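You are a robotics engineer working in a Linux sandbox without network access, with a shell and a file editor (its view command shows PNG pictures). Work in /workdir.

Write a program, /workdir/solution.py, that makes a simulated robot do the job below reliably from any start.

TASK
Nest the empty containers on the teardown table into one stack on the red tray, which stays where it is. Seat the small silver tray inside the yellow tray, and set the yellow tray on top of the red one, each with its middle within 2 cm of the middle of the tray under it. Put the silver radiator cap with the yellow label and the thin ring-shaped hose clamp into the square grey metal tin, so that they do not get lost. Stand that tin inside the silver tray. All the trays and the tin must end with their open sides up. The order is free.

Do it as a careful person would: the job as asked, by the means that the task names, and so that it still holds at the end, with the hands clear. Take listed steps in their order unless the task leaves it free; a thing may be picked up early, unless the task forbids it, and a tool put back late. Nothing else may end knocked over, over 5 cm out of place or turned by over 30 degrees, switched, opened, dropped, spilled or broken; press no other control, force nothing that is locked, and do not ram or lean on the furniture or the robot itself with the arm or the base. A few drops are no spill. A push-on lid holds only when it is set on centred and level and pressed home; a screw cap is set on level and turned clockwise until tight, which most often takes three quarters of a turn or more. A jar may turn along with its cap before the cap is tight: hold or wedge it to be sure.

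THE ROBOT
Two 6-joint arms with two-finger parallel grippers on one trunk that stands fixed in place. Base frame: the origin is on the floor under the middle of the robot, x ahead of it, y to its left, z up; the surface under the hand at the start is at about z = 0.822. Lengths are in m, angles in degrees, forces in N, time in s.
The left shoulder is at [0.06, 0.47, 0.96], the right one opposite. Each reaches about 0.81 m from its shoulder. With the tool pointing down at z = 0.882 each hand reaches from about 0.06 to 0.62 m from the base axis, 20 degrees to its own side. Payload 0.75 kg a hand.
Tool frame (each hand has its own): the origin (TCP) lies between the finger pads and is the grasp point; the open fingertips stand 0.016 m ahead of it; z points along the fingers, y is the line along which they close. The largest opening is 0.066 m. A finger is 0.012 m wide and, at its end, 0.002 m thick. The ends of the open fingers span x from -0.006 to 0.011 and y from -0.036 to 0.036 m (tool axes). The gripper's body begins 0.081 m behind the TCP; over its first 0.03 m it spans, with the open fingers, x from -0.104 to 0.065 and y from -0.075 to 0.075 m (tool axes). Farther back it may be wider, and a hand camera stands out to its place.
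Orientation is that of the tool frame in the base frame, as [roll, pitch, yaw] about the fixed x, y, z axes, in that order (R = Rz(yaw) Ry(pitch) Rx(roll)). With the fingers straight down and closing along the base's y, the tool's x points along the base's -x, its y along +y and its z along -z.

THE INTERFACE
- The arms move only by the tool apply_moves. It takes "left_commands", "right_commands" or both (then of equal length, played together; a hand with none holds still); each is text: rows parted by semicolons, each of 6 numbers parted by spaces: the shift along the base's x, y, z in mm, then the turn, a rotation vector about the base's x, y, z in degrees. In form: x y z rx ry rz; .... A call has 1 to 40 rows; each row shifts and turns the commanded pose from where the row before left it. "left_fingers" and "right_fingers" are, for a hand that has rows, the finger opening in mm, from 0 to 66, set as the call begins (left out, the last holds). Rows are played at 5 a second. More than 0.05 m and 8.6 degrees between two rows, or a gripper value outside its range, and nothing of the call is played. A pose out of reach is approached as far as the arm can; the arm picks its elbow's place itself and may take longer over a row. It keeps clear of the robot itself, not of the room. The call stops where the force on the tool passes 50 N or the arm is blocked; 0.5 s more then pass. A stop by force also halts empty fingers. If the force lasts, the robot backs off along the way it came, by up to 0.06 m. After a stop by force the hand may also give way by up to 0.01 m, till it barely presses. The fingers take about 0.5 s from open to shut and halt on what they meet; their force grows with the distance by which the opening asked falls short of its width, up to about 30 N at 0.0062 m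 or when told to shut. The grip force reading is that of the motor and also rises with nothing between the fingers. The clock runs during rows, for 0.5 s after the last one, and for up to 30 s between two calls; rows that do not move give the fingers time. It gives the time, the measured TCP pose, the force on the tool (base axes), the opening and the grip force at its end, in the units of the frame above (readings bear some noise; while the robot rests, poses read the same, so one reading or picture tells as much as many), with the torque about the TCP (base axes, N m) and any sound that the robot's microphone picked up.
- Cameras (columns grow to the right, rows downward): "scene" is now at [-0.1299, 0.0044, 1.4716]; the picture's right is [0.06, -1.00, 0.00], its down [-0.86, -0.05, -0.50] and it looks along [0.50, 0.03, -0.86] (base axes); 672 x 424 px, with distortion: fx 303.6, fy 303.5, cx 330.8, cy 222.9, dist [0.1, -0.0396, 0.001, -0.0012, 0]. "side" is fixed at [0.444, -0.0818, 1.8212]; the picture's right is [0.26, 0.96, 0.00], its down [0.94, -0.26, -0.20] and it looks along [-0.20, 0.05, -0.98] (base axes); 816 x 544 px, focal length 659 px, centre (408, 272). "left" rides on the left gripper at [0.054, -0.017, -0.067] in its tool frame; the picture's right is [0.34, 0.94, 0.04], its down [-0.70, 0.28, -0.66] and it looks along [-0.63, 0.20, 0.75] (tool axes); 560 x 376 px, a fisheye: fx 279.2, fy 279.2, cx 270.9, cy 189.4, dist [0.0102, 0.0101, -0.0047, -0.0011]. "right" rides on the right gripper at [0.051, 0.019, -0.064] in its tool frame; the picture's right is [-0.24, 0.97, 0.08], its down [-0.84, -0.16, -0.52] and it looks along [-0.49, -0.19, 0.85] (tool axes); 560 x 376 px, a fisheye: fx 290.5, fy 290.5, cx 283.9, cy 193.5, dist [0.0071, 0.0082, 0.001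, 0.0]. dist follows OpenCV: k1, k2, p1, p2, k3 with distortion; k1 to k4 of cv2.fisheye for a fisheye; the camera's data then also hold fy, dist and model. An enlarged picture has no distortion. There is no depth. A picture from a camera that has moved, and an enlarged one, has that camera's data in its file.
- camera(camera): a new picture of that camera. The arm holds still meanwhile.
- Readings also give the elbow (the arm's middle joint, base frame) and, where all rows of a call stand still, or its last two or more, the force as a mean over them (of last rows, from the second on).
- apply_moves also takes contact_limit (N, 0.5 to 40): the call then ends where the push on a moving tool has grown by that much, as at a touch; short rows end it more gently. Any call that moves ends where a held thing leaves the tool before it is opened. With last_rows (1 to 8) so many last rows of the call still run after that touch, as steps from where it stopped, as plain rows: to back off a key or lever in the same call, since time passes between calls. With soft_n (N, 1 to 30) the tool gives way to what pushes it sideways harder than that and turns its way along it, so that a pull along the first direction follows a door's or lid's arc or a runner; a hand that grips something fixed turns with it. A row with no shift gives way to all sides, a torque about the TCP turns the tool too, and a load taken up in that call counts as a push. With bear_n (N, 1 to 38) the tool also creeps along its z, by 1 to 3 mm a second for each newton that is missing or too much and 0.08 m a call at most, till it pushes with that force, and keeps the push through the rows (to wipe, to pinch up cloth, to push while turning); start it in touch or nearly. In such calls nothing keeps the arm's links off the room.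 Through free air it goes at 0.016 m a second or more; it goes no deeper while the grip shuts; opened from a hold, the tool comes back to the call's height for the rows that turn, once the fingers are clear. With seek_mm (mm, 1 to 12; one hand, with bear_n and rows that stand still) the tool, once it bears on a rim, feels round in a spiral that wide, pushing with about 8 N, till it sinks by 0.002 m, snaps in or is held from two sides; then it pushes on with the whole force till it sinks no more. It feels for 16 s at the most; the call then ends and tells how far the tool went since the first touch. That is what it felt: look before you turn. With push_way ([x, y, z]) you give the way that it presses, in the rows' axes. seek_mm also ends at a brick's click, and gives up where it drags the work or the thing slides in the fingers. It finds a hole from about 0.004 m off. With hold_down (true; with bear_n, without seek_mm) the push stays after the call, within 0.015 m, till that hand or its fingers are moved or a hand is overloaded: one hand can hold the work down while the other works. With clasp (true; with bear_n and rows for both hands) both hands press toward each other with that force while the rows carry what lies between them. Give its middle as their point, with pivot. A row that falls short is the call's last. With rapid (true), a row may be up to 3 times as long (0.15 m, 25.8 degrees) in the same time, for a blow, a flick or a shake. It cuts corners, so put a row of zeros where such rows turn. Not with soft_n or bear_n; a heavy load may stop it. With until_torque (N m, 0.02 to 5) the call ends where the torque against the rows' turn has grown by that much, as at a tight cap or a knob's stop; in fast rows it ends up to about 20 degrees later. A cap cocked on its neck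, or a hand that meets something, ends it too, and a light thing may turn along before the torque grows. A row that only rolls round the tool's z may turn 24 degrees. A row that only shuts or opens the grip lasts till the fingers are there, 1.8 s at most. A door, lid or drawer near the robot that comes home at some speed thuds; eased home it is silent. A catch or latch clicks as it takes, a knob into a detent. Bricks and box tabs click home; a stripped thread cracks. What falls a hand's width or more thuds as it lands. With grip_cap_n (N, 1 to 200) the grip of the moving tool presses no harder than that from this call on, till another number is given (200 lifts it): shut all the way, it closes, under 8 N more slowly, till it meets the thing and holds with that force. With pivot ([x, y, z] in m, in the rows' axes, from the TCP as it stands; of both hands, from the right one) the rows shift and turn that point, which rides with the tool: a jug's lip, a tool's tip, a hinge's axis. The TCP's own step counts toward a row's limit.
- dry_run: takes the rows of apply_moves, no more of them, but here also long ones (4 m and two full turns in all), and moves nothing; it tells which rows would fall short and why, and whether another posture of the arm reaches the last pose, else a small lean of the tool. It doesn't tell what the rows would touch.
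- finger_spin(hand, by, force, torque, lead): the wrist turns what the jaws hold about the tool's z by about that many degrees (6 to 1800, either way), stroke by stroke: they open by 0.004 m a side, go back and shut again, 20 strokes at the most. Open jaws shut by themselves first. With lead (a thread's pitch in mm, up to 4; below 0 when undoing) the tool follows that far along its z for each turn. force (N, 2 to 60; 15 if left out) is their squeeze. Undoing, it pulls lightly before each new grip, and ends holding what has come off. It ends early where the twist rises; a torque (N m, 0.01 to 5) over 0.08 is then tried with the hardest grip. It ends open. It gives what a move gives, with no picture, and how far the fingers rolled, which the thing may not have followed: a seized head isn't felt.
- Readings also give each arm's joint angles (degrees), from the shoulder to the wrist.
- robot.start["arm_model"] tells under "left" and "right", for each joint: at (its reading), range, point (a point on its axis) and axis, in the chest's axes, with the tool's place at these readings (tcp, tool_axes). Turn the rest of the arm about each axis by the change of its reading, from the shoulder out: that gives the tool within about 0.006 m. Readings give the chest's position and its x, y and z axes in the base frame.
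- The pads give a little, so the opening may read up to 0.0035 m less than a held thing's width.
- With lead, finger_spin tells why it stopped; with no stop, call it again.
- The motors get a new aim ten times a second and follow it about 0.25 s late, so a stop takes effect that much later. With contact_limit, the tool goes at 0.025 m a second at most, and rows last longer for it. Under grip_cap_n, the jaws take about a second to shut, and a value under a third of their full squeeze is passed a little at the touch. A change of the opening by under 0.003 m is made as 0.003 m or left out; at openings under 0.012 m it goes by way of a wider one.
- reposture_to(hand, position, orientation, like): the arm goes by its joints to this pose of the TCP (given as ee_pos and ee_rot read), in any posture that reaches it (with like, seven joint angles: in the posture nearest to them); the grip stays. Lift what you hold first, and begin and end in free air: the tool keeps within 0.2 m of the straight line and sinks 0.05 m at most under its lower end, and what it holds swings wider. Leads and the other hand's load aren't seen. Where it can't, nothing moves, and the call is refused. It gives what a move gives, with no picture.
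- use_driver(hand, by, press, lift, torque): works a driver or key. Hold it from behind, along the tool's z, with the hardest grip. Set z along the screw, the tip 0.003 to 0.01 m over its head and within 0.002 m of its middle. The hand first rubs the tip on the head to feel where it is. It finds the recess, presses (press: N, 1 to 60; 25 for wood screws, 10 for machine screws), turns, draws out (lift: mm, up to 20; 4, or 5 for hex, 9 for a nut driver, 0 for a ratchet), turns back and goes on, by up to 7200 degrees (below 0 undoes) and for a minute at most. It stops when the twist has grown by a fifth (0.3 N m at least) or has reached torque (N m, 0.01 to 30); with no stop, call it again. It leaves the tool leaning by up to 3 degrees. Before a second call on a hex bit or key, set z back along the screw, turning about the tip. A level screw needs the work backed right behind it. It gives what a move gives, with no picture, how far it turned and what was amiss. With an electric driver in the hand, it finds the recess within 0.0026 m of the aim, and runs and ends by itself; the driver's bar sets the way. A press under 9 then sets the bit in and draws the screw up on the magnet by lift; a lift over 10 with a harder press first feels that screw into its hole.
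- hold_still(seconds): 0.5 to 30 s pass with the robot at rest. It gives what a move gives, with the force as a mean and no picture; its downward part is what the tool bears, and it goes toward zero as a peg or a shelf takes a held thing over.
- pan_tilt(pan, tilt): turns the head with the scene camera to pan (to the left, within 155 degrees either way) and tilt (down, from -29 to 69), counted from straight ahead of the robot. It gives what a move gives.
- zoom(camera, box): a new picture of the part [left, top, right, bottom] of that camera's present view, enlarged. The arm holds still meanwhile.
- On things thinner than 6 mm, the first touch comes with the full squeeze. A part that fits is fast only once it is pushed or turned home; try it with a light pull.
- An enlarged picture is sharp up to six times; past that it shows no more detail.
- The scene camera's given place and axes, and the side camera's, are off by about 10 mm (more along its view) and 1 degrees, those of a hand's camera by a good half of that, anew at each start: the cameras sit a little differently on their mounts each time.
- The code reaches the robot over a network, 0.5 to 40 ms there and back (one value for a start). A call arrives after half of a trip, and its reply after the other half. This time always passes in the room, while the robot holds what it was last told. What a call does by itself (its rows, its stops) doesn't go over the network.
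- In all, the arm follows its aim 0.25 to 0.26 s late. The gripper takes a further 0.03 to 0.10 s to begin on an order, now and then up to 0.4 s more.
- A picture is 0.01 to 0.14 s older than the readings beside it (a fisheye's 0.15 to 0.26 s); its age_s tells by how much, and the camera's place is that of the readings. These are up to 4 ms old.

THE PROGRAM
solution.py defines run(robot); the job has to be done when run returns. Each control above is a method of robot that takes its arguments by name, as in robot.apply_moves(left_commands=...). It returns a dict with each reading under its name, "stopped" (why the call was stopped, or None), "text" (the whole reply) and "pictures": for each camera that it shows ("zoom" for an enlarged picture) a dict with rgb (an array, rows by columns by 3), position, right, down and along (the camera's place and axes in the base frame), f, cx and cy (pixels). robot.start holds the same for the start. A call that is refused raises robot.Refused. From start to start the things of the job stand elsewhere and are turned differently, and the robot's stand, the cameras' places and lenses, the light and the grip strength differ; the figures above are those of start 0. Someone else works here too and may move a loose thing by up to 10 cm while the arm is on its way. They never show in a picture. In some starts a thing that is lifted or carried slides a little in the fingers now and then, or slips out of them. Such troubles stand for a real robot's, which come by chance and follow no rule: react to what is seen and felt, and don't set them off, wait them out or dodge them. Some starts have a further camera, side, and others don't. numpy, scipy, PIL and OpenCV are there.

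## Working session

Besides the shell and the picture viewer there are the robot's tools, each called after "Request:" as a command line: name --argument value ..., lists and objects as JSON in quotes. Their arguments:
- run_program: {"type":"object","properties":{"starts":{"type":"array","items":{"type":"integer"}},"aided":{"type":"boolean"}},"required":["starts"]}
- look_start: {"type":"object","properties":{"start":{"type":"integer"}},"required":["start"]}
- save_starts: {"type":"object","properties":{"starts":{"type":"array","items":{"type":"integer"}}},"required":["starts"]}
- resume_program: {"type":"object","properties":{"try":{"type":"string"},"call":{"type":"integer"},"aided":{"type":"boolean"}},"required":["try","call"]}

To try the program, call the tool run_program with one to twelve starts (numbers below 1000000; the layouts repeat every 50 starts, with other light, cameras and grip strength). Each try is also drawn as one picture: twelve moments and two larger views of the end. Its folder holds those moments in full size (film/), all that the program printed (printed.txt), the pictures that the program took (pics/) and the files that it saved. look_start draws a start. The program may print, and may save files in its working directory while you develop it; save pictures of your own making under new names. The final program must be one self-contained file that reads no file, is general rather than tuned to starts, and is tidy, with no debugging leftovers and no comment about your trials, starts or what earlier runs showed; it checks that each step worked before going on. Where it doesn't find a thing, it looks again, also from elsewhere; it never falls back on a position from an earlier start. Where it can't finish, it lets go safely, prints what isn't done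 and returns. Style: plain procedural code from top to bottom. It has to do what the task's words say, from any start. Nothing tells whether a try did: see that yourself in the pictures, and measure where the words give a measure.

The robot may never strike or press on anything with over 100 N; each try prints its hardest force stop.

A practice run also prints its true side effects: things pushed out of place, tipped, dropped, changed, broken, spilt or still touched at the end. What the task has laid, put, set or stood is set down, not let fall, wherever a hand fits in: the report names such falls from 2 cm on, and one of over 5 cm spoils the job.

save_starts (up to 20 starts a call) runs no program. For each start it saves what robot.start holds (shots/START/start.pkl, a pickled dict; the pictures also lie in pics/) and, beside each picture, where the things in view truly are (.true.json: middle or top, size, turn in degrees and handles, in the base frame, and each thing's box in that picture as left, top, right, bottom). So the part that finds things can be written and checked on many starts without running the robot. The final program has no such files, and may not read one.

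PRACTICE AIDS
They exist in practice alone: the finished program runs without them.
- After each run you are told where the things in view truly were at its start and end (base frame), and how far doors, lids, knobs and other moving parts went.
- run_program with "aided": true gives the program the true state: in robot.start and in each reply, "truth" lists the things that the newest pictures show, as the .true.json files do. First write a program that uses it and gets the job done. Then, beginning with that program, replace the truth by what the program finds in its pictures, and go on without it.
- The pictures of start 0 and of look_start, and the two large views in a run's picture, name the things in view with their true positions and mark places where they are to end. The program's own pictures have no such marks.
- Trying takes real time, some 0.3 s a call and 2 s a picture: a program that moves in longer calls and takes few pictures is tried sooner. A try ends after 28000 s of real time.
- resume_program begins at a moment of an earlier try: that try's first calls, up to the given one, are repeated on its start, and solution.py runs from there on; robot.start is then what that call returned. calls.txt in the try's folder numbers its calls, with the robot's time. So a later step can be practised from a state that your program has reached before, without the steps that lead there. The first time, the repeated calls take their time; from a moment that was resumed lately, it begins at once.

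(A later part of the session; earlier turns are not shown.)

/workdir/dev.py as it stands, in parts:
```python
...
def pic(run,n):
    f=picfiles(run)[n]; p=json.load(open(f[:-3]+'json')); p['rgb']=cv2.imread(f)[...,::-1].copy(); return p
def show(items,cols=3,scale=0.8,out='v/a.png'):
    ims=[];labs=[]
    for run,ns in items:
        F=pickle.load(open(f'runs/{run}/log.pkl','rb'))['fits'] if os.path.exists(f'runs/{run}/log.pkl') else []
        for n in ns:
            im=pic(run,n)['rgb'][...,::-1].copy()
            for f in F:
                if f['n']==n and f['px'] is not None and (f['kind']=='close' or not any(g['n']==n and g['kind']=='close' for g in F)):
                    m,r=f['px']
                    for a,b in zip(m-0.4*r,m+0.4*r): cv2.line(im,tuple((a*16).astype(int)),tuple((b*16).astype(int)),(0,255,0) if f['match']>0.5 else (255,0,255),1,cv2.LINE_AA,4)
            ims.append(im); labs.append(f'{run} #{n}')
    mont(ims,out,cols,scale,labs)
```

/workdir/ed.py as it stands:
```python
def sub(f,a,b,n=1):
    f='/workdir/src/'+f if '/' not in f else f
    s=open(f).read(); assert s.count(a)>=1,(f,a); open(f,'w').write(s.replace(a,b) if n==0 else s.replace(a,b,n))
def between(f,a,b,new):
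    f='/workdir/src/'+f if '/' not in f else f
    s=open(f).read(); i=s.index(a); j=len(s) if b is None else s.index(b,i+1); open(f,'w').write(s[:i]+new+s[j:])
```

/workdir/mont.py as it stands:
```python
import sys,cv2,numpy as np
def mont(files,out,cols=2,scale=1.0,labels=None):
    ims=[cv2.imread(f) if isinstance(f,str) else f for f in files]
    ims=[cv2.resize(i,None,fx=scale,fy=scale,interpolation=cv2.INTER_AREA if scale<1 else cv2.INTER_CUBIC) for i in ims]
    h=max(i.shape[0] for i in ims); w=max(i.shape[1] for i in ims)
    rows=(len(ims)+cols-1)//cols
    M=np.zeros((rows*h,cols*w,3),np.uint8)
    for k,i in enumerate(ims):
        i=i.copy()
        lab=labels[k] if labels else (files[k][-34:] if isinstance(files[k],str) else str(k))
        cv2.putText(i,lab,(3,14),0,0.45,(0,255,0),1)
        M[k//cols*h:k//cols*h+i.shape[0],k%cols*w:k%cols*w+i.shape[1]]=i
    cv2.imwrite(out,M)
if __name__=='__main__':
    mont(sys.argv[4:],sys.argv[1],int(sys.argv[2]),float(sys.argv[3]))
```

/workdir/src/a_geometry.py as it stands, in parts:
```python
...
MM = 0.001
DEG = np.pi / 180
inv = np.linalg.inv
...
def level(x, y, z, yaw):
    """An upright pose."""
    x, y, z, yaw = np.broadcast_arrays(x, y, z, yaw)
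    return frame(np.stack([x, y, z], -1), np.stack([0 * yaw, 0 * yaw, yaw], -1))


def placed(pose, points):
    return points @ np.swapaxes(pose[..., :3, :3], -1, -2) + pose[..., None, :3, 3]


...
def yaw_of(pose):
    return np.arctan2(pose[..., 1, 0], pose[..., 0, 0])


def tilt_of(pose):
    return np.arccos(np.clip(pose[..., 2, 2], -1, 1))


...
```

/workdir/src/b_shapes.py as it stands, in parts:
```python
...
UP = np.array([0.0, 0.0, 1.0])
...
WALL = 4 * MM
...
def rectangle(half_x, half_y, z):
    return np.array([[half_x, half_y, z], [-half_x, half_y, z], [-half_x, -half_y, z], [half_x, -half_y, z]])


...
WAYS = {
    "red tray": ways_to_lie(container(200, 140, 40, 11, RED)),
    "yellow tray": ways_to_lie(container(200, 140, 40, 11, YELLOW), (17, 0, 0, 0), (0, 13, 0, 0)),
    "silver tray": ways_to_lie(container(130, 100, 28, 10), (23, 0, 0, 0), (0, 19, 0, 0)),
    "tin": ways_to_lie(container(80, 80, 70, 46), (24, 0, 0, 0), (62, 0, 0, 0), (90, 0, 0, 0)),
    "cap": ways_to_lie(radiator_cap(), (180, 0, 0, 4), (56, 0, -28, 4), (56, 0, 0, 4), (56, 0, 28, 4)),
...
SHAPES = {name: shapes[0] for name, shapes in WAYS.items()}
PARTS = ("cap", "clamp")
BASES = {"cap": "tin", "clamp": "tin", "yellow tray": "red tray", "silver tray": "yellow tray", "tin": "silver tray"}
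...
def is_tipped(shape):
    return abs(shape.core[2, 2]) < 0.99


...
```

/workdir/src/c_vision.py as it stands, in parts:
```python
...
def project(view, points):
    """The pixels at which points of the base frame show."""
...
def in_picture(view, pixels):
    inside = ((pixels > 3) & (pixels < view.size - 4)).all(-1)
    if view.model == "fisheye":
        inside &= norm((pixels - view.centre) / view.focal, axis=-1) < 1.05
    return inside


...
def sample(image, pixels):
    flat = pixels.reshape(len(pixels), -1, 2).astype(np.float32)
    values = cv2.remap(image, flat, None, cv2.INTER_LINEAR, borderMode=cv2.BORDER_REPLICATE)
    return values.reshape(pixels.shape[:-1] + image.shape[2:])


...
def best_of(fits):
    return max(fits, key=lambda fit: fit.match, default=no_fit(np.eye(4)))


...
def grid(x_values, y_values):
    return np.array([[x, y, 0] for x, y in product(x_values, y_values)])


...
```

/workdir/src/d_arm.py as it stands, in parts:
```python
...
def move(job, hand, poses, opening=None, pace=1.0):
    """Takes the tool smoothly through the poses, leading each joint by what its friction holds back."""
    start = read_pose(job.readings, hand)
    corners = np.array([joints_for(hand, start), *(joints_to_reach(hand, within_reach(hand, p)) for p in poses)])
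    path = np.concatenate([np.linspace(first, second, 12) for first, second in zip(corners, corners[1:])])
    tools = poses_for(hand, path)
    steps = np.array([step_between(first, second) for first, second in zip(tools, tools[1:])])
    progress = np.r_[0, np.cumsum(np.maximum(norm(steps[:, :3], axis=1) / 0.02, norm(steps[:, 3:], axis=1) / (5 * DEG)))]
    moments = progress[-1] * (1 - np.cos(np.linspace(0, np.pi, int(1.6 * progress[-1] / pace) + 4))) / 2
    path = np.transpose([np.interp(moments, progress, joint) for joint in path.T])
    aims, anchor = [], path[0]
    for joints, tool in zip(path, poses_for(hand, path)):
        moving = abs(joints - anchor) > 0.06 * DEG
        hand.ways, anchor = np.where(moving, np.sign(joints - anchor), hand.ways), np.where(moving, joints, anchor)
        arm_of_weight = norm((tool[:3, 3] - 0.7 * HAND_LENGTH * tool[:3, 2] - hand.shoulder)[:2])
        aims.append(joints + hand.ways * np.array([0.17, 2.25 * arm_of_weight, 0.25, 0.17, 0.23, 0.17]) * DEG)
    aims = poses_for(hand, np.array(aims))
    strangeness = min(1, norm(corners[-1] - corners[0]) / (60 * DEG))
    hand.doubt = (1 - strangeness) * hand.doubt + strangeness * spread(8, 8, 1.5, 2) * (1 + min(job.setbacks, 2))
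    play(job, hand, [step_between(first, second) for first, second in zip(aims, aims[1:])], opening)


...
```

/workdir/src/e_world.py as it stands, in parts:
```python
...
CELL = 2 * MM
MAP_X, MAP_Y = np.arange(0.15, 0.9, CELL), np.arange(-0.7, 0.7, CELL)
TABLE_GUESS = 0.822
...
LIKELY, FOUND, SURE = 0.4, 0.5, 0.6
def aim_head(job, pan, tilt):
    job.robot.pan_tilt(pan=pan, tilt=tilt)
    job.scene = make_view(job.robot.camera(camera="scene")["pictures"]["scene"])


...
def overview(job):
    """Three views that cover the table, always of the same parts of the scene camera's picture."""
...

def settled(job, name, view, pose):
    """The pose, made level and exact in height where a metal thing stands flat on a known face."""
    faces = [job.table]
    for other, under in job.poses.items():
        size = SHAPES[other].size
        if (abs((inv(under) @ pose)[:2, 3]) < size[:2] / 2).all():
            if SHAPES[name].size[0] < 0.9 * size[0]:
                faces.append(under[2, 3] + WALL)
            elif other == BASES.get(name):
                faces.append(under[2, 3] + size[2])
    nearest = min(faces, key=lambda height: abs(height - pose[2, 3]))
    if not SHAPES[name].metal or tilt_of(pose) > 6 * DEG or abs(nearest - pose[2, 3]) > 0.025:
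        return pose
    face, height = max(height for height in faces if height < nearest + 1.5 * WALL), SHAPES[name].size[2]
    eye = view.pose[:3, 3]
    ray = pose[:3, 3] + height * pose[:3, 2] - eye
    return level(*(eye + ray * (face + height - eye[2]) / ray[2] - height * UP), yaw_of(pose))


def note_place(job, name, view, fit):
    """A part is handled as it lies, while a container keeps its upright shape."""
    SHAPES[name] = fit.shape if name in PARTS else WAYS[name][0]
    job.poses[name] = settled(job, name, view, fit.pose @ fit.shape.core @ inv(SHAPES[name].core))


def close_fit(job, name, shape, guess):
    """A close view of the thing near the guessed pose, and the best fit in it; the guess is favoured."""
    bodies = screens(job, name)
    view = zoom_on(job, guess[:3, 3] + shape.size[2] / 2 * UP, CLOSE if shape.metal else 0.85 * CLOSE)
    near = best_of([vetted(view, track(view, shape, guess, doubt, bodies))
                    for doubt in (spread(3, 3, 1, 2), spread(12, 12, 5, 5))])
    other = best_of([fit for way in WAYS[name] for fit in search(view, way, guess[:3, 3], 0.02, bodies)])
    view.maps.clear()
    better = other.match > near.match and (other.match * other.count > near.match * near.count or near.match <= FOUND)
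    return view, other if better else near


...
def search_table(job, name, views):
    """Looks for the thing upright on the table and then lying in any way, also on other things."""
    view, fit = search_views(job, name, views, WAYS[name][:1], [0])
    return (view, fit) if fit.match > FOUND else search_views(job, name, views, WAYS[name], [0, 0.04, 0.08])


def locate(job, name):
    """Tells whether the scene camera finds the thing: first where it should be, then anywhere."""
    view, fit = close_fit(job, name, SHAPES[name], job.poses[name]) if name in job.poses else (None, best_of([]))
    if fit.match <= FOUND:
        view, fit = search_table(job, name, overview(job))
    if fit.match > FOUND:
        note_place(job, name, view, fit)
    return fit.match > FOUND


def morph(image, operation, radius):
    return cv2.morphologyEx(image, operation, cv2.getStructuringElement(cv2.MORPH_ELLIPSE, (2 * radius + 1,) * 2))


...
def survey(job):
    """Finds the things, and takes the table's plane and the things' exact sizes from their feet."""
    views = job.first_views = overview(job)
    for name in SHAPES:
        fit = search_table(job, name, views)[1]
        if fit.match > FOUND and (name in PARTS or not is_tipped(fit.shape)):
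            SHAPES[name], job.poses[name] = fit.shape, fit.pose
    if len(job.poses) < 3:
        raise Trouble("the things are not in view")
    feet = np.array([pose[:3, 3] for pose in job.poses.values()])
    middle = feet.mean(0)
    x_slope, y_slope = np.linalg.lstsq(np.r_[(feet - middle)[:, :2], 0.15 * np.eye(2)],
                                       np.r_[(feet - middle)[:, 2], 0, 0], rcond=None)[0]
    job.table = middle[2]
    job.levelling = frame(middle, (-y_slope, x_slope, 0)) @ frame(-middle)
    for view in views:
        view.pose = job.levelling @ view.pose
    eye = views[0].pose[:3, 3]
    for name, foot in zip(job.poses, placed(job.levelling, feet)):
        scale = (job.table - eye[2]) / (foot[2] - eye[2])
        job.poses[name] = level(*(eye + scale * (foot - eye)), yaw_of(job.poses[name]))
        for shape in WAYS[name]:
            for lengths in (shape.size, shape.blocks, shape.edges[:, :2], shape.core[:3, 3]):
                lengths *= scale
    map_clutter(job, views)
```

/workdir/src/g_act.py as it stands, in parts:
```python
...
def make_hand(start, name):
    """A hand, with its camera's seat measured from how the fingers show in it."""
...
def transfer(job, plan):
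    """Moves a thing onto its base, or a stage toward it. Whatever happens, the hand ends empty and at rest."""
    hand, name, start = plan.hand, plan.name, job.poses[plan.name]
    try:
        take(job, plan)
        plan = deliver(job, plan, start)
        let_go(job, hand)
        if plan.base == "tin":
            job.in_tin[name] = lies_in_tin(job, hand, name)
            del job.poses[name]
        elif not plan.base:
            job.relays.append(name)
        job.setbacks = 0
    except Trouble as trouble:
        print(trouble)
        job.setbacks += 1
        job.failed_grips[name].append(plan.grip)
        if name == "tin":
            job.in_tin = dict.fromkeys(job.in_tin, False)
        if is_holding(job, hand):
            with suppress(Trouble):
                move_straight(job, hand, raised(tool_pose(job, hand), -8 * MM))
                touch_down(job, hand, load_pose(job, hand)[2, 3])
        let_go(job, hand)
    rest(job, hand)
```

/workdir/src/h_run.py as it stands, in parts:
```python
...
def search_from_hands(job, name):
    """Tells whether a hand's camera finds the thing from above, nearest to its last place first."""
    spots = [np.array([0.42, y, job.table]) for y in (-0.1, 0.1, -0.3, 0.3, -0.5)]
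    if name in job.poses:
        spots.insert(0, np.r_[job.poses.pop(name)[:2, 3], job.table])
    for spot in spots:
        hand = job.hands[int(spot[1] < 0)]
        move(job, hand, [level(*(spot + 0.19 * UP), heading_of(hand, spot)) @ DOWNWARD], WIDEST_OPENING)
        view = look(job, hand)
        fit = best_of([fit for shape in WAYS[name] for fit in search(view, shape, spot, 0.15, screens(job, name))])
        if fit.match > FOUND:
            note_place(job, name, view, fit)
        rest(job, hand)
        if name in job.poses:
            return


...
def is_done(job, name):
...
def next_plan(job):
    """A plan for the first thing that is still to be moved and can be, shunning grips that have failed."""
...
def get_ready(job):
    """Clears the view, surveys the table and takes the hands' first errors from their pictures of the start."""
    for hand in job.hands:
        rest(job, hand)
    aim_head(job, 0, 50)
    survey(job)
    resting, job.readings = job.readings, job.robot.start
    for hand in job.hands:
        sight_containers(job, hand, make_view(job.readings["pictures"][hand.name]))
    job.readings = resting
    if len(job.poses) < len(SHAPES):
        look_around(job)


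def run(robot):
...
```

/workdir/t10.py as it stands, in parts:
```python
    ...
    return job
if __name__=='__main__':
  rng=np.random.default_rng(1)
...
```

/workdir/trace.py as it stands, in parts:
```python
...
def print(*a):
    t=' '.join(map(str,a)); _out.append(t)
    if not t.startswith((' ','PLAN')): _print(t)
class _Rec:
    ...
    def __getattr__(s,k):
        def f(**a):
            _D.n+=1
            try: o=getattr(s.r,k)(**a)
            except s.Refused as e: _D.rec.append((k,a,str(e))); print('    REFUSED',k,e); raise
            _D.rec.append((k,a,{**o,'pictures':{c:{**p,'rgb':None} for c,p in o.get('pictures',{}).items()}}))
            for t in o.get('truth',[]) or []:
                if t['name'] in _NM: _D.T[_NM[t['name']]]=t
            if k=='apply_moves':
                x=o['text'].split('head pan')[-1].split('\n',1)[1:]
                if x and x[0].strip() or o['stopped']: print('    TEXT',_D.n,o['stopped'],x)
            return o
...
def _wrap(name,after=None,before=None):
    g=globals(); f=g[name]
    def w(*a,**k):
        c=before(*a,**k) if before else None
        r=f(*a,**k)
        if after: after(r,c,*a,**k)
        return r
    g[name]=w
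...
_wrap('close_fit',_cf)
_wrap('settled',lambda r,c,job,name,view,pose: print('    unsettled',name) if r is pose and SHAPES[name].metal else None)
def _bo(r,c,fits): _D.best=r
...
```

```bash
cd /workdir && python3 - <<'E'
from ed import *
between('e_world.py','def note_place(','def close_fit(','''def note_place(job, name, fit):
    """A part is handled as it lies, while a container keeps its upright shape."""
    SHAPES[name] = fit.shape if name in PARTS else WAYS[name][0]
    job.poses[name] = fit.pose @ fit.shape.core @ inv(SHAPES[name].core)


''')
sub('e_world.py','''def settled(job, name, view, pose):
    """The pose, made level and exact in height where a metal thing stands flat on a known face."""
    faces = [job.table]
    for other, under in job.poses.items():
        size = SHAPES[other].size
''','''def settle(job, name, view):
    """Makes the pose level and exact in height where a metal thing stands flat on a known face."""
    pose, faces = job.poses[name], [job.table]
    for other, under in job.poses.items():
        size = SHAPES[other].size
''')
between('e_world.py','    if not SHAPES[name].metal or tilt_of(pose) > 6','def note_place(','''    if SHAPES[name].metal and tilt_of(pose) < 6 * DEG and abs(nearest - pose[2, 3]) < 0.025:
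        face, height = max(height for height in faces if height < nearest + 1.5 * WALL), SHAPES[name].size[2]
        eye = view.pose[:3, 3]
        ray = pose[:3, 3] + height * pose[:3, 2] - eye
        job.poses[name] = level(*(eye + ray * (face + height - eye[2]) / ray[2] - height * UP), yaw_of(pose))


''')
sub('e_world.py','''        note_place(job, name, view, fit)
''','''        note_place(job, name, fit)
        settle(job, name, view)
''')
sub('h_run.py','''            note_place(job, name, view, fit)
''','''            note_place(job, name, fit)
            settle(job, name, view)
''')
sub('e_world.py','''        if fit.match > FOUND and (name in PARTS or not is_tipped(fit.shape)):
            SHAPES[name], job.poses[name] = fit.shape, fit.pose
''','''        if fit.match > FOUND:
            note_place(job, name, fit)
''')
sub('/workdir/trace.py',"_wrap('settled',lambda r,c,job,name,view,pose: print('    unsettled',name) if r is pose and SHAPES[name].metal else None)","_wrap('settle',lambda r,c,job,name,view: print('    unsettled',name) if job.poses[name] is c and SHAPES[name].metal else None,lambda job,name,view: job.poses[name])")
E
cat > t20.py <<'E'
# offline survey from a recorded run -> jobs/<layout>.pkl
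from dev import *
RUNS={**{s:'009' for s in (0,2,4,9,14,15)},**{s:'011' for s in (1,3,5,18,19)},**{s:'012' for s in (7,16,20,21,22)},**{s:'013' for s in (17,23,24,26)},**{s:'014' for s in (6,8,10,11,12,13,25,27,28,29)}}
class Fake:
    def __init__(s,run):
        s.run=run; L=pickle.load(open(f'runs/{run}/log.pkl','rb')); s.start=L['start']; s.rec=L['rec']
        s.first=next(i for i,r in enumerate(s.rec) if r[0]=='camera')
        s.last=next((i for i,r in enumerate(s.rec) if i>s.first and r[0]=='apply_moves'),len(s.rec))
        s.readings=dict(s.start)
        for r in s.rec[:s.first]: s.readings.update({k:v for k,v in r[2].items() if k!='pictures'})
    def pan_tilt(s,**k): pass
    def camera(s,camera): return {'pictures':{'scene':pic(s.run,s.first+1)}}
    def zoom(s,camera,box):
        i=min((i for i in range(s.first,s.last) if s.rec[i][0]=='zoom'),key=lambda i:abs(np.subtract(s.rec[i][1]['box'],box)).sum())
        return {'pictures':{'zoom':pic(s.run,i+1)}}
def mk(run):
    r=Fake(run)
    job=SimpleNamespace(robot=r, readings=r.readings, table=TABLE_GUESS, levelling=np.eye(4), first_views=[],poses={}, in_tin={}, lost=[], relays=[], setbacks=0, failed_grips={name: [] for name in BASES},hands=[make_hand(r.start, name) for name in ("left", "right")])
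    aim_head(job,0,50); survey(job); return job
if __name__=='__main__':
    s=sys.argv[1]; run=s if '_' in s else f'{RUNS[int(s)]}_start{s}'; t=time.time(); job=mk(run)
    os.makedirs('jobs',exist_ok=True)
    cells=(grid(MAP_X,MAP_Y)+job.table*UP).reshape(len(MAP_X),len(MAP_Y),3); top=np.zeros(cells.shape,np.float32)
    for v in job.first_views:
        px=project(v,cells); top=np.where(in_picture(v,px)[...,None],sample(v.image,px),top)
    job.top=np.uint8(top); del job.robot,job.first_views,job.scene; job.readings.pop('pictures',None)
    pickle.dump((job,WAYS,{n:next(i for i,w in enumerate(WAYS[n]) if w is SHAPES[n]) for n in SHAPES}),open(f'jobs/{run.split("start")[1]}.pkl','wb'))
    print(run,len(job.poses),'%.0fs'%(time.time()-t))
E
time (seq 0 29 | xargs -P2 -n1 python3 t20.py) 2>&1 | tr '\n' ' '
```

```text
Still running in the background as job /tmp/bash_jobs.1000/ea46ce471ce8 (pid 6244).
```

```bash
cd /workdir && cat > t21.py <<'E'
# offline planner on jobs/<layout>.pkl
from dev import *
import dev
def load(s):
    job,W,I=pickle.load(open(f'jobs/{s}.pkl','rb')); WAYS.update(W); SHAPES.update({n:W[n][i] for n,i in I.items()}); return job
def picture(job):
    im=job.top[...,::-1].copy(); im[job.clutter>0]=im[job.clutter>0]*0.5+[0,0,110]; im[job.clutter<0]=im[job.clutter<0]*0.5+[110,0,0]; return im
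def outline(im,n,pose,col):
    x,y=SHAPES[n].size[:2]/2; p=placed(pose,rectangle(x,y,0)); cv2.polylines(im,[np.int32(np.c_[(p[:,1]-MAP_Y[0])/CELL,(p[:,0]-MAP_X[0])/CELL])],True,col,1,cv2.LINE_AA)
if __name__=='__main__':
  for s in sys.argv[1:]:
    job=load(s); out=[]; im=picture(job)
    for k in range(12):
        t1=time.time(); p=next_plan(job)
        if not p: break
        n=p.name; lean=180-tilt_of(p.grip)/DEG; x='RELAY'
        if p.base:
            rel=inv(job.poses[p.base])@p.goal
            x={'yellow tray':'tw%.0f'%((yaw_of(rel)/DEG+90)%180-90),'silver tray':'s%.0f'%(rel[1,3]/MM)}.get(n,'')
        else: job.relays.append(n); outline(im,n,p.goal,(0,255,0))
        out.append('%s %s l%.0f c%.1f %s(%.0fs)'%(n[:3],p.hand.name[0],lean,p.cost,x,time.time()-t1))
        job.poses[n]=p.goal
        if p.base=='tin': del job.poses[n]; job.in_tin[n]=True
    cv2.imwrite(f'jobs/{s}.png',im[::-1,::-1][90:,60:-60])
    print(s,' | '.join(out),'' if all(is_done(job,n) for n in BASES) else 'FAIL',flush=True)
E
sleep 200; ls jobs | wc -l
```

```text
30
```

```bash
cd /workdir && cat /tmp/bash_jobs.1000/ea46ce471ce8/stdout; echo; export OMP_NUM_THREADS=1 OPENBLAS_NUM_THREADS=1; time (seq 0 29 | timeout 560 xargs -P2 -n3 python3 t21.py) 2>&1 | sort -n
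```

```text
009_start0 6 48s 011_start1 6 52s 009_start2 6 47s 011_start3 6 50s 009_start4 6 47s 011_start5 6 45s 014_start6 6 50s 012_start7 6 46s 014_start8 6 45s 009_start9 6 50s 014_start10 6 50s 014_start11 6 52s 014_start12 6 50s 014_start13 6 54s 009_start14 6 50s 009_start15 6 46s 012_start16 6 52s 013_start17 6 53s 011_start18 6 54s 011_start19 6 49s 012_start20 6 47s 012_start21 6 47s 012_start22 6 49s 013_start23 6 52s 013_start24 6 51s 014_start25 6 55s 013_start26 6 47s 014_start27 6 51s 014_start28 6 47s 014_start29 6 50s 
0 cap r l7 c0.1 (1s) | cla r l0 c0.9 (1s) | yel l l21 c1.2 tw10(0s) | sil l l28 c3.8 s0(4s) | tin r l21 c0.5 (0s) 
1 cap r l0 c0.1 (1s) | cla r l7 c0.6 (1s) | yel l l35 c3.9 tw-10(5s) | sil r l0 c0.0 s-0(0s) | tin r l7 c0.1 (0s) 
2 cap r l0 c0.1 (0s) | cla r l7 c0.7 (0s) | yel l l7 c4.5 RELAY(4s) | yel r l21 c1.8 tw-10(0s) | sil l l0 c4.1 RELAY(6s) | sil r l28 c1.7 s0(0s) | tin r l7 c0.1 (0s) 
3 cap r l0 c0.1 (1s) | cla r l0 c0.6 (1s) | yel l l28 c2.4 tw10(0s) | sil l l0 c3.3 RELAY(4s) | sil r l21 c1.0 s0(0s) | tin r l0 c0.1 (0s) 
4 cap r l0 c0.1 (0s) | cla r l0 c0.6 (1s) | yel l l35 c4.6 tw10(9s) | sil r l0 c0.3 s0(0s) | tin r l0 c0.0 (0s) 
5 cap r l14 c0.4 (0s) | cla r l14 c1.2 (1s) | yel l l14 c0.2 tw-10(0s) | sil l l21 c0.8 s0(0s) | tin r l21 c0.9 (0s) 
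6 cap r l0 c0.0 (0s) | cla r l0 c0.6 (0s) | yel l l35 c4.3 tw20(8s) | sil r l14 c0.5 s-0(0s) | tin r l21 c0.8 (1s) 
7 cap r l7 c0.1 (0s) | cla r l7 c0.7 (0s) | yel l l35 c3.6 tw-10(5s) | sil r l35 c4.3 s-0(5s) | tin r l28 c1.5 (1s) 
8 cap r l0 c0.0 (0s) | cla r l0 c0.7 (1s) | yel r l14 c0.9 tw10(0s) | sil r l0 c0.3 s0(0s) | tin r l0 c0.0 (0s) 
9 cap r l0 c0.0 (0s) | cla r l21 c2.2 (0s) | yel l l7 c0.1 tw10(0s) | sil l l21 c0.9 s0(0s) | tin r l28 c1.8 (0s) 
10 cap r l0 c0.0 (0s) | cla r l14 c1.6 (1s) | yel l l28 c2.6 tw-10(2s) | sil r l21 c1.1 s-0(0s) | tin r l21 c0.5 (0s) 
11 cap r l0 c0.0 (0s) | cla r l0 c0.6 (0s) | yel l l14 c0.2 tw10(0s) | sil l l14 c0.7 s0(0s) | tin r l0 c0.0 (0s) 
12 cap r l0 c0.0 (0s) | cla r l7 c0.7 (0s) | yel r l21 c1.8 tw10(0s) | sil l l7 c3.3 RELAY(5s) | sil r l14 c0.5 s0(0s) | tin r l0 c0.1 (1s) 
13 cap r l0 c0.1 (0s) | cla r l7 c0.6 (0s) | yel l l28 c1.9 tw-10(0s) | sil l l35 c4.9 s0(6s) | tin r l21 c0.4 (0s) 
14 cap r l0 c0.4 (0s) | cla r l0 c0.6 (0s) | yel l l7 c0.0 tw-10(0s) | sil l l0 c0.1 s0(0s) | tin r l14 c0.2 (0s) 
15 cap r l0 c0.0 (0s) | cla r l0 c0.6 (1s) | yel l l14 c4.6 RELAY(1s) | yel r l21 c1.3 tw-10(0s) | sil r l21 c1.6 s0(0s) | tin r l0 c0.0 (0s) 
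16 cap r l0 c0.1 (0s) | cla r l7 c0.6 (0s) | yel l l28 c2.1 tw-10(0s) | sil l l28 c3.6 s7(5s) | tin r l21 c0.5 (1s) 
17 cap r l0 c0.0 (1s) | cla r l0 c0.6 (1s) | yel l l0 c4.1 RELAY(2s) | yel r l28 c1.6 tw-10(0s) | sil r l7 c0.2 s0(0s) | tin r l0 c0.0 (0s) 
18 cap r l0 c0.1 (1s) | cla r l7 c0.7 (0s) | yel l l14 c0.3 tw-10(0s) | sil l l21 c1.3 s0(0s) | tin r l14 c0.3 (0s) 
19 cap r l0 c0.1 (0s) | cla r l0 c0.6 (1s) | yel l l42 c4.5 tw10(2s) | sil r l21 c0.9 s0(0s) | tin r l14 c0.3 (0s) 
20 cap r l7 c0.3 (0s) | cla r l0 c0.6 (1s) | yel l l28 c1.9 tw-10(0s) | sil r l28 c2.2 s-0(0s) | tin r l21 c0.5 (0s) 
21 cap r l7 c0.1 (1s) | cla r l7 c0.8 (1s) | yel l l21 c1.5 tw-10(0s) | sil l l28 c3.5 s0(5s) | tin r l14 c0.4 (1s) 
22 cap r l0 c0.0 (1s) | cla r l0 c0.6 (1s) | yel l l35 c3.5 tw10(1s) | sil r l14 c0.6 s0(0s) | tin r l7 c0.1 (1s) 
23 cap r l14 c0.5 (1s) | cla r l14 c1.4 (1s) | yel l l21 c1.6 tw10(0s) | sil r l21 c0.9 s0(0s) | tin r l28 c1.1 (0s) 
24 cap r l0 c0.0 (1s) | cla r l0 c0.6 (1s) | yel l l14 c3.9 RELAY(10s) | yel r l21 c0.6 tw10(0s) | sil r l0 c0.0 s0(0s) | tin r l0 c0.0 (0s) 
25 cap r l0 c0.0 (1s) | cla r l0 c0.6 (1s) | yel r l28 c1.7 tw10(0s) | sil r l7 c0.6 s0(0s) | tin r l0 c0.0 (0s) 
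26 cap r l0 c0.1 (0s) | cla r l0 c0.6 (0s) | yel l l14 c0.2 tw-10(0s) | sil l l14 c0.4 s0(0s) | tin r l0 c3.6 RELAY(4s) | tin l l28 c1.0 (0s) 
27 cap r l0 c0.0 (1s) | cla r l7 c0.7 (0s) | yel l l7 c0.0 tw10(0s) | sil l l7 c0.2 s0(0s) | tin r l21 c1.0 (0s) 
28 cap r l0 c0.0 (0s) | cla r l0 c0.7 (0s) | yel l l28 c3.7 tw10(2s) | sil r l7 c2.3 s0(0s) | tin r l14 c0.2 (0s) 
29 cap r l0 c0.0 (1s) | cla r l0 c0.7 (1s) | yel l l35 c5.0 tw10(3s) | sil l l35 c6.9 RELAY(6s) | sil r l14 c0.3 s-0(0s) | tin r l21 c0.5 (1s) 
real	1m27.677s
user	2m37.670s
sys	0m7.439s
```

```bash
cd /workdir && python3 -c "
import cv2
from mont import mont
S=[2,3,12,15,17,24,26,29,19]
mont([cv2.imread(f'jobs/{s}.png') for s in S],'v/a.png',3,1.0,[str(s) for s in S])"
```

```text
(no output)
```

View /workdir/v/a.png

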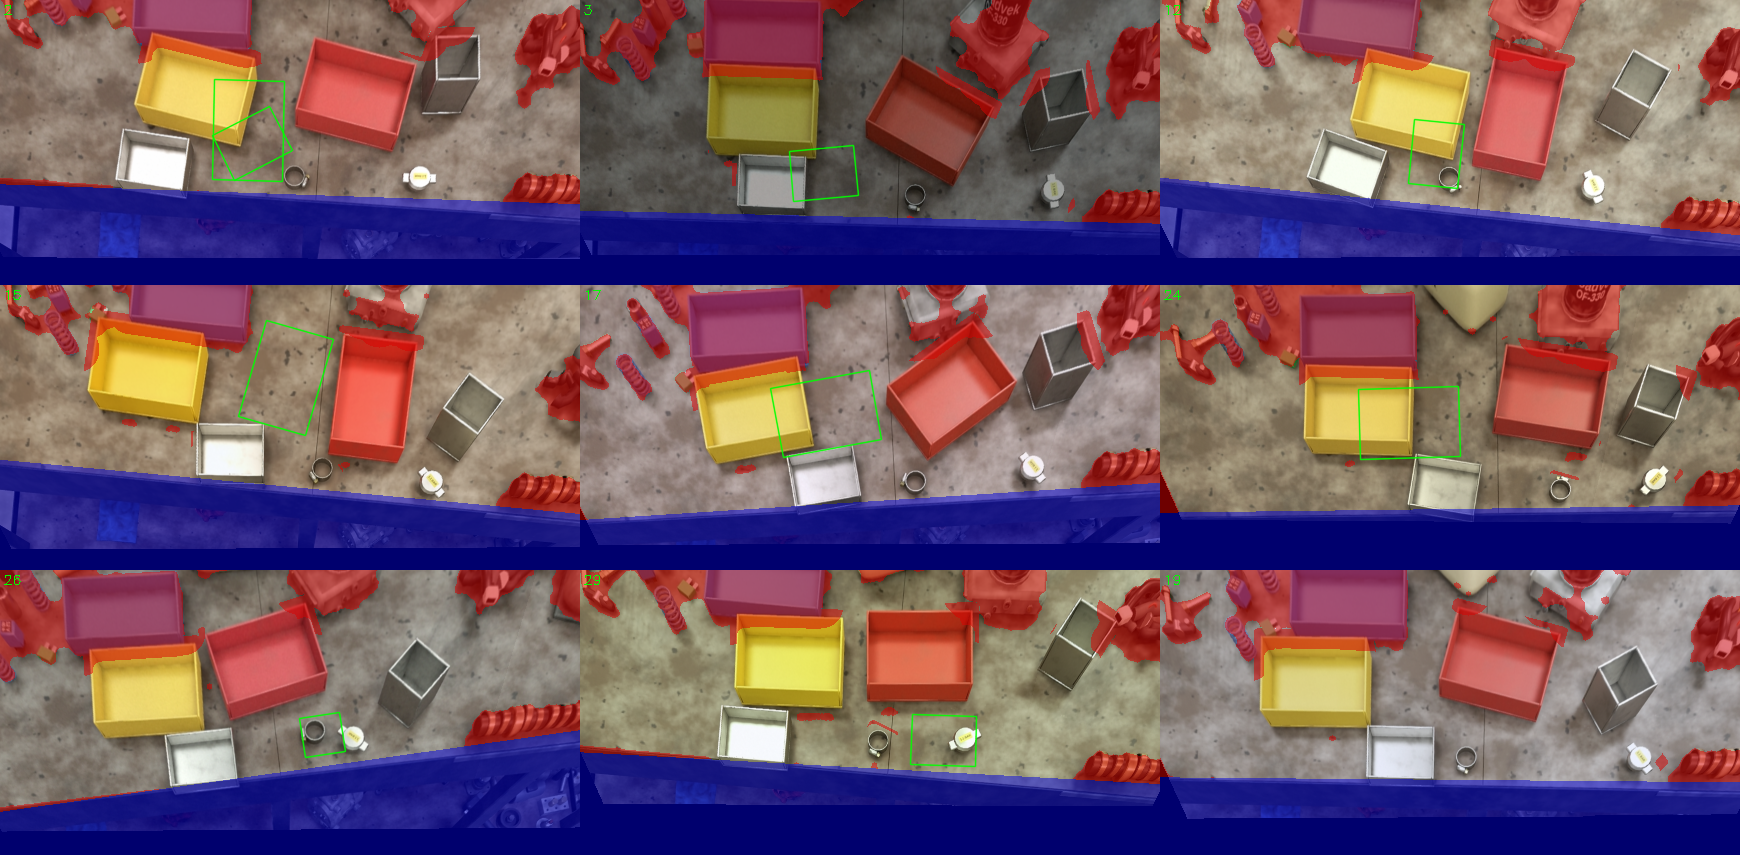

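```bash
cd /workdir && python3 - <<'E'
from ed import *
between('e_world.py','def locate(','def morph(','''def locate(job, name):
    """Tells whether the scene camera finds the thing: first where it should be, and in doubt anywhere."""
    view, fit = close_fit(job, name, SHAPES[name], job.poses[name]) if name in job.poses else (None, best_of([]))
    if fit.match <= FOUND or name in job.setbacks:
        view, fit = max((view, fit), search_table(job, name, overview(job)), key=lambda pair: pair[1].match)
    if fit.match > FOUND:
        note_place(job, name, fit)
        settle(job, name, view)
    return fit.match > FOUND


''')
sub('d_arm.py','min(job.setbacks, 2)','min(len(job.setbacks), 2)')
sub('g_act.py','job.setbacks = 0','job.setbacks = []')
sub('g_act.py','job.setbacks += 1','job.setbacks.append(name)')
sub('h_run.py','setbacks=0','setbacks=[]')
sub('/workdir/t20.py','setbacks=0','setbacks=[]')
E
grep -n setbacks src/*.py inj*.py; sh build.sh
```

```text
src/d_arm.py:120:    hand.doubt = (1 - strangeness) * hand.doubt + strangeness * spread(8, 8, 1.5, 2) * (1 + min(len(job.setbacks), 2))
src/e_world.py:109:    if fit.match <= FOUND or name in job.setbacks:
src/g_act.py:276:        job.setbacks = []
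src/g_act.py:279:        job.setbacks.append(name)
src/h_run.py:85:                          poses={}, in_tin={}, lost=[], relays=[], setbacks=[], failed_grips={name: [] for name in BASES},
1437 solution.py
```

Request:
run_program --starts '[24,25,27,29,12,10,28,26]' --aided true

```text
start 24: the program ran to its end; ended at 510 s after 256 calls; force stops 0; side effects: none; picture: runs/015_start24/film.png
truly, at the start (base frame, m): bolt tray middle [0.29, 0.023, 0.827], turned -100.0 degrees; sorting tray middle [0.438, 0.185, 0.833], turned -92.0 degrees; parts tray middle [0.459, -0.183, 0.833], turned 80.0 degrees; radiator cap middle [0.297, -0.383, 0.826], turned 136.0 degrees; screw tin middle [0.424, -0.369, 0.848], turned -109.0 degrees; hose clamp middle [0.291, -0.206, 0.819], turned -21.0 degrees; coolant tank cap middle [0.662, -0.036, 0.934], turned -138.0 degrees; fitted oil filter middle [0.62, -0.241, 0.903], turned -93.0 degrees; piston tray middle [0.594, 0.186, 0.828], turned -90.0 degrees; coolant tank middle [0.685, -0.016, 0.869], turned -138.0 degrees
truly, at the end (base frame, m): bolt tray middle [0.458, -0.18, 0.871], turned -91.0 degrees; sorting tray middle [0.458, -0.181, 0.873], turned -90.0 degrees; parts tray middle [0.459, -0.183, 0.833], turned 80.0 degrees; radiator cap middle [0.452, -0.178, 0.878], turned 135.0 degrees; screw tin middle [0.455, -0.179, 0.896], turned -90.0 degrees; hose clamp middle [0.454, -0.175, 0.895], turned 41.0 degrees; camshaft middle [0.284, -0.798, 0.837], turned -90.0 degrees; wiring harness middle [0.334, -0.835, 0.851], turned -90.0 degrees; rocker arm middle [0.538, 0.512, 0.823], turned -115.0 degrees; wiring harness middle [0.533, -0.566, 0.84], turned -120.0 degrees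; valve spring middle [0.57, 0.435, 0.839], turned -160.0 degrees; valve lifter middle [0.563, 0.67, 0.826], turned 48.0 degrees; flange bolt middle [0.587, 0.548, 0.819], turned -175.0 degrees; flange bolt middle [0.596, 0.492, 0.819], turned -56.0 degrees; timing cover middle [0.494, -0.808, 0.858], turned -110.0 degrees
Done.
calls 256 pictures 142 cpu 152

start 25: the program ran to its end; ended at 458 s after 227 calls; force stops 0; side effects: none; picture: runs/015_start25/film.png
truly, at the start (base frame, m): bolt tray middle [0.324, 0.086, 0.84], turned -89.0 degrees; sorting tray middle [0.461, 0.087, 0.846], turned -91.0 degrees; parts tray middle [0.459, -0.16, 0.846], turned 178.0 degrees; radiator cap middle [0.301, -0.337, 0.839], turned -119.0 degrees; screw tin middle [0.5, -0.418, 0.861], turned -89.0 degrees; hose clamp middle [0.299, -0.155, 0.832], turned -115.0 degrees; fitted oil filter middle [0.619, -0.319, 0.916], turned -44.0 degrees; oil filter housing middle [0.619, -0.319, 0.849], turned -44.0 degrees; wiring harness middle [0.574, -0.615, 0.853], turned -81.0 degrees; piston tray middle [0.624, 0.14, 0.841], turned -84.0 degrees; coolant tank cap middle [0.739, -0.11, 0.947], turned -96.0 degrees
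truly, at the end (base frame, m): bolt tray middle [0.459, -0.158, 0.884], turned -13.0 degrees; sorting tray middle [0.462, -0.158, 0.886], turned -12.0 degrees; parts tray middle [0.459, -0.16, 0.846], turned 178.0 degrees; radiator cap middle [0.447, -0.16, 0.891], turned -149.0 degrees; screw tin middle [0.448, -0.158, 0.909], turned -104.0 degrees; hose clamp middle [0.435, -0.162, 0.907], turned -157.0 degrees; camshaft middle [0.266, -0.827, 0.85], turned -93.0 degrees; wiring harness middle [0.315, -0.867, 0.864], turned -93.0 degrees; valve spring middle [0.554, 0.4, 0.852], turned 162.0 degrees; wiring harness middle [0.574, -0.615, 0.853], turned -81.0 degrees; rocker arm middle [0.588, 0.469, 0.836], turned -118.0 degrees; timing cover middle [0.475, -0.848, 0.871], turned -113.0 degrees; valve lifter middle [0.621, 0.625, 0.839], turned 45.0 degrees
Done.
calls 227 pictures 127 cpu 136

start 27: the program ran to its end; ended at 466 s after 229 calls; force stops 0; side effects: none; picture: runs/015_start27/film.png
truly, at the start (base frame, m): bolt tray middle [0.299, 0.241, 0.843], turned -75.0 degrees; sorting tray middle [0.449, 0.344, 0.849], turned -81.0 degrees; parts tray middle [0.447, 0.014, 0.849], turned -101.0 degrees; radiator cap middle [0.374, -0.125, 0.842], turned -11.0 degrees; screw tin middle [0.489, -0.223, 0.864], turned 127.0 degrees; hose clamp middle [0.298, 0.04, 0.835], turned 39.0 degrees; fitted oil filter middle [0.643, -0.062, 0.92], turned -110.0 degrees; piston tray middle [0.601, 0.309, 0.844], turned -86.0 degrees; oil filter housing middle [0.643, -0.062, 0.852], turned -110.0 degrees
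truly, at the end (base frame, m): bolt tray middle [0.447, 0.021, 0.887], turned -90.0 degrees; sorting tray middle [0.449, 0.017, 0.889], turned -91.0 degrees; parts tray middle [0.447, 0.014, 0.849], turned -101.0 degrees; radiator cap middle [0.443, 0.017, 0.894], turned 43.0 degrees; screw tin middle [0.441, 0.022, 0.912], turned 180.0 degrees; hose clamp middle [0.439, 0.029, 0.911], turned 132.0 degrees; camshaft middle [0.366, -0.696, 0.854], turned -86.0 degrees; wiring harness middle [0.419, -0.729, 0.867], turned -86.0 degrees; valve spring middle [0.551, 0.555, 0.855], turned -154.0 degrees; rocker arm middle [0.521, 0.63, 0.84], turned -111.0 degrees; relay middle [0.581, 0.506, 0.848], turned 152.0 degrees; maxi fuse middle [0.581, 0.448, 0.834], turned -98.0 degrees; flange bolt middle [0.595, 0.614, 0.836], turned -50.0 degrees; timing cover middle [0.576, -0.69, 0.875], turned -106.0 degrees; socket middle [0.622, 0.528, 0.848], turned 106.0 degrees; flange bolt middle [0.567, 0.669, 0.836], turned -171.0 degrees
Done.
calls 229 pictures 127 cpu 133

start 29: the program ran to its end; ended at 563 s after 277 calls; force stops 0; side effects: none; picture: runs/015_start29/film.png
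truly, at the start (base frame, m): bolt tray middle [0.364, 0.224, 0.835], turned -95.0 degrees; sorting tray middle [0.508, 0.152, 0.841], turned -92.0 degrees; parts tray middle [0.517, -0.095, 0.841], turned 90.0 degrees; radiator cap middle [0.356, -0.184, 0.834], turned -66.0 degrees; screw tin middle [0.519, -0.39, 0.856], turned -123.0 degrees; hose clamp middle [0.358, -0.015, 0.827], turned 154.0 degrees; fitted oil filter middle [0.669, -0.266, 0.911], turned -92.0 degrees
truly, at the end (base frame, m): bolt tray middle [0.517, -0.096, 0.879], turned -102.0 degrees; sorting tray middle [0.516, -0.094, 0.881], turned -100.0 degrees; parts tray middle [0.517, -0.095, 0.841], turned 90.0 degrees; radiator cap middle [0.517, -0.095, 0.886], turned -57.0 degrees; screw tin middle [0.514, -0.095, 0.904], turned -102.0 degrees; hose clamp middle [0.506, -0.104, 0.903], turned -153.0 degrees; camshaft middle [0.271, -0.751, 0.845], turned -95.0 degrees; wiring harness middle [0.318, -0.792, 0.859], turned -95.0 degrees; timing cover middle [0.479, -0.78, 0.866], turned -115.0 degrees; wiring harness middle [0.587, -0.565, 0.848], turned -122.0 degrees
Done.
calls 277 pictures 153 cpu 150

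start 12: the program ran to its end; ended at 557 s after 271 calls; force stops 0; side effects: none; picture: runs/015_start12/film.png
truly, at the start (base frame, m): bolt tray middle [0.376, 0.186, 0.834], turned -109.0 degrees; sorting tray middle [0.495, 0.064, 0.84], turned -103.0 degrees; parts tray middle [0.476, -0.144, 0.84], turned -12.0 degrees; radiator cap middle [0.339, -0.289, 0.833], turned 23.0 degrees; screw tin middle [0.498, -0.354, 0.855], turned 61.0 degrees; hose clamp middle [0.359, -0.012, 0.826], turned -154.0 degrees; fitted oil filter middle [0.674, -0.174, 0.91], turned -114.0 degrees
truly, at the end (base frame, m): bolt tray middle [0.478, -0.148, 0.878], turned -3.0 degrees; sorting tray middle [0.478, -0.145, 0.88], turned 178.0 degrees; parts tray middle [0.476, -0.144, 0.84], turned -12.0 degrees; radiator cap middle [0.482, -0.15, 0.883], turned 57.0 degrees; screw tin middle [0.476, -0.149, 0.903], turned 87.0 degrees; hose clamp middle [0.474, -0.147, 0.902], turned -136.0 degrees; camshaft middle [0.257, -0.78, 0.844], turned -96.0 degrees; wiring harness middle [0.303, -0.822, 0.858], turned -96.0 degrees; timing cover middle [0.465, -0.811, 0.865], turned -116.0 degrees; wiring harness middle [0.59, -0.597, 0.847], turned -84.0 degrees; valve spring middle [0.602, 0.354, 0.846], turned -162.0 degrees; rocker arm middle [0.644, 0.498, 0.83], turned -121.0 degrees
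stopped in row 8 (right hand): the held thing left the tool; the commanded pose is now the measured one
the cap is not between the fingers
Done.
calls 271 pictures 153 cpu 164

start 10: the program ran to its end; ended at 442 s after 213 calls; force stops 0; side effects: none; picture: runs/015_start10/film.png
truly, at the start (base frame, m): bolt tray middle [0.378, 0.083, 0.839], turned -83.0 degrees; sorting tray middle [0.538, 0.126, 0.845], turned -96.0 degrees; parts tray middle [0.516, -0.089, 0.845], turned 87.0 degrees; radiator cap middle [0.307, -0.376, 0.838], turned 102.0 degrees; screw tin middle [0.433, -0.359, 0.86], turned -145.0 degrees; hose clamp middle [0.4, -0.28, 0.831], turned 172.0 degrees; fitted oil filter middle [0.683, -0.333, 0.916], turned -141.0 degrees
truly, at the end (base frame, m): bolt tray middle [0.517, -0.092, 0.883], turned -83.0 degrees; sorting tray middle [0.518, -0.091, 0.885], turned -83.0 degrees; parts tray middle [0.516, -0.089, 0.845], turned 87.0 degrees; radiator cap middle [0.514, -0.099, 0.89], turned 51.0 degrees; screw tin middle [0.516, -0.097, 0.908], turned -173.0 degrees; hose clamp middle [0.514, -0.087, 0.907], turned 119.0 degrees; camshaft middle [0.275, -0.839, 0.849], turned -96.0 degrees; wiring harness middle [0.321, -0.881, 0.863], turned -96.0 degrees; wiring harness middle [0.6, -0.679, 0.853], turned -84.0 degrees; timing cover middle [0.483, -0.869, 0.871], turned -116.0 degrees; valve spring middle [0.608, 0.333, 0.851], turned -139.0 degrees
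Done.
calls 213 pictures 119 cpu 131

start 28: the program ran to its end; ended at 458 s after 227 calls; force stops 0; side effects: none; picture: runs/015_start28/film.png
truly, at the start (base frame, m): bolt tray middle [0.344, 0.08, 0.825], turned -96.0 degrees; sorting tray middle [0.488, 0.236, 0.831], turned -89.0 degrees; parts tray middle [0.487, -0.104, 0.831], turned 163.0 degrees; radiator cap middle [0.332, -0.336, 0.824], turned -93.0 degrees; screw tin middle [0.545, -0.361, 0.846], turned 158.0 degrees; hose clamp middle [0.395, -0.205, 0.817], turned 69.0 degrees; fitted oil filter middle [0.697, -0.217, 0.902], turned -125.0 degrees; oil filter housing middle [0.697, -0.217, 0.834], turned -125.0 degrees; wiring harness middle [0.659, -0.502, 0.839], turned -68.0 degrees
truly, at the end (base frame, m): bolt tray middle [0.487, -0.106, 0.869], turned 172.0 degrees; sorting tray middle [0.488, -0.103, 0.871], turned 173.0 degrees; parts tray middle [0.488, -0.103, 0.831], turned 163.0 degrees; radiator cap middle [0.485, -0.105, 0.876], turned -53.0 degrees; screw tin middle [0.483, -0.105, 0.894], turned 172.0 degrees; hose clamp middle [0.488, -0.118, 0.892], turned 111.0 degrees; camshaft middle [0.338, -0.753, 0.836], turned -89.0 degrees; wiring harness middle [0.389, -0.789, 0.849], turned -89.0 degrees; valve spring middle [0.563, 0.467, 0.837], turned -137.0 degrees; rocker arm middle [0.574, 0.561, 0.822], turned -114.0 degrees; maxi fuse middle [0.568, 0.396, 0.816], turned -61.0 degrees; timing cover middle [0.548, -0.76, 0.857], turned -109.0 degrees; relay middle [0.621, 0.461, 0.83], turned 148.0 degrees
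Done.
calls 227 pictures 126 cpu 127

start 26: the program ran to its end; ended at 439 s after 215 calls; force stops 0; side effects: none; picture: runs/015_start26/film.png
truly, at the start (base frame, m): bolt tray middle [0.328, 0.159, 0.831], turned -84.0 degrees; sorting tray middle [0.46, 0.263, 0.837], turned -87.0 degrees; parts tray middle [0.516, 0.033, 0.837], turned 108.0 degrees; radiator cap middle [0.369, -0.133, 0.829], turned 54.0 degrees; screw tin middle [0.458, -0.243, 0.852], turned -41.0 degrees; hose clamp middle [0.391, -0.056, 0.823], turned 98.0 degrees
truly, at the end (base frame, m): bolt tray middle [0.512, 0.035, 0.875], turned -83.0 degrees; sorting tray middle [0.514, 0.034, 0.877], turned -83.0 degrees; parts tray middle [0.516, 0.033, 0.837], turned 108.0 degrees; radiator cap middle [0.511, 0.034, 0.881], turned 142.0 degrees; screw tin middle [0.508, 0.033, 0.9], turned 7.0 degrees; hose clamp middle [0.502, 0.04, 0.898], turned 142.0 degrees; camshaft middle [0.426, -0.699, 0.841], turned -83.0 degrees; valve spring middle [0.511, 0.55, 0.843], turned -121.0 degrees; wiring harness middle [0.481, -0.73, 0.855], turned -83.0 degrees; rocker arm middle [0.517, 0.627, 0.827], turned -130.0 degrees; relay middle [0.57, 0.525, 0.835], turned 180.0 degrees; maxi fuse middle [0.554, 0.468, 0.821], turned -117.0 degrees; flange bolt middle [0.587, 0.619, 0.823], turned -49.0 degrees; flange bolt middle [0.572, 0.674, 0.823], turned -169.0 degrees
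Done.
calls 215 pictures 119 cpu 123
```

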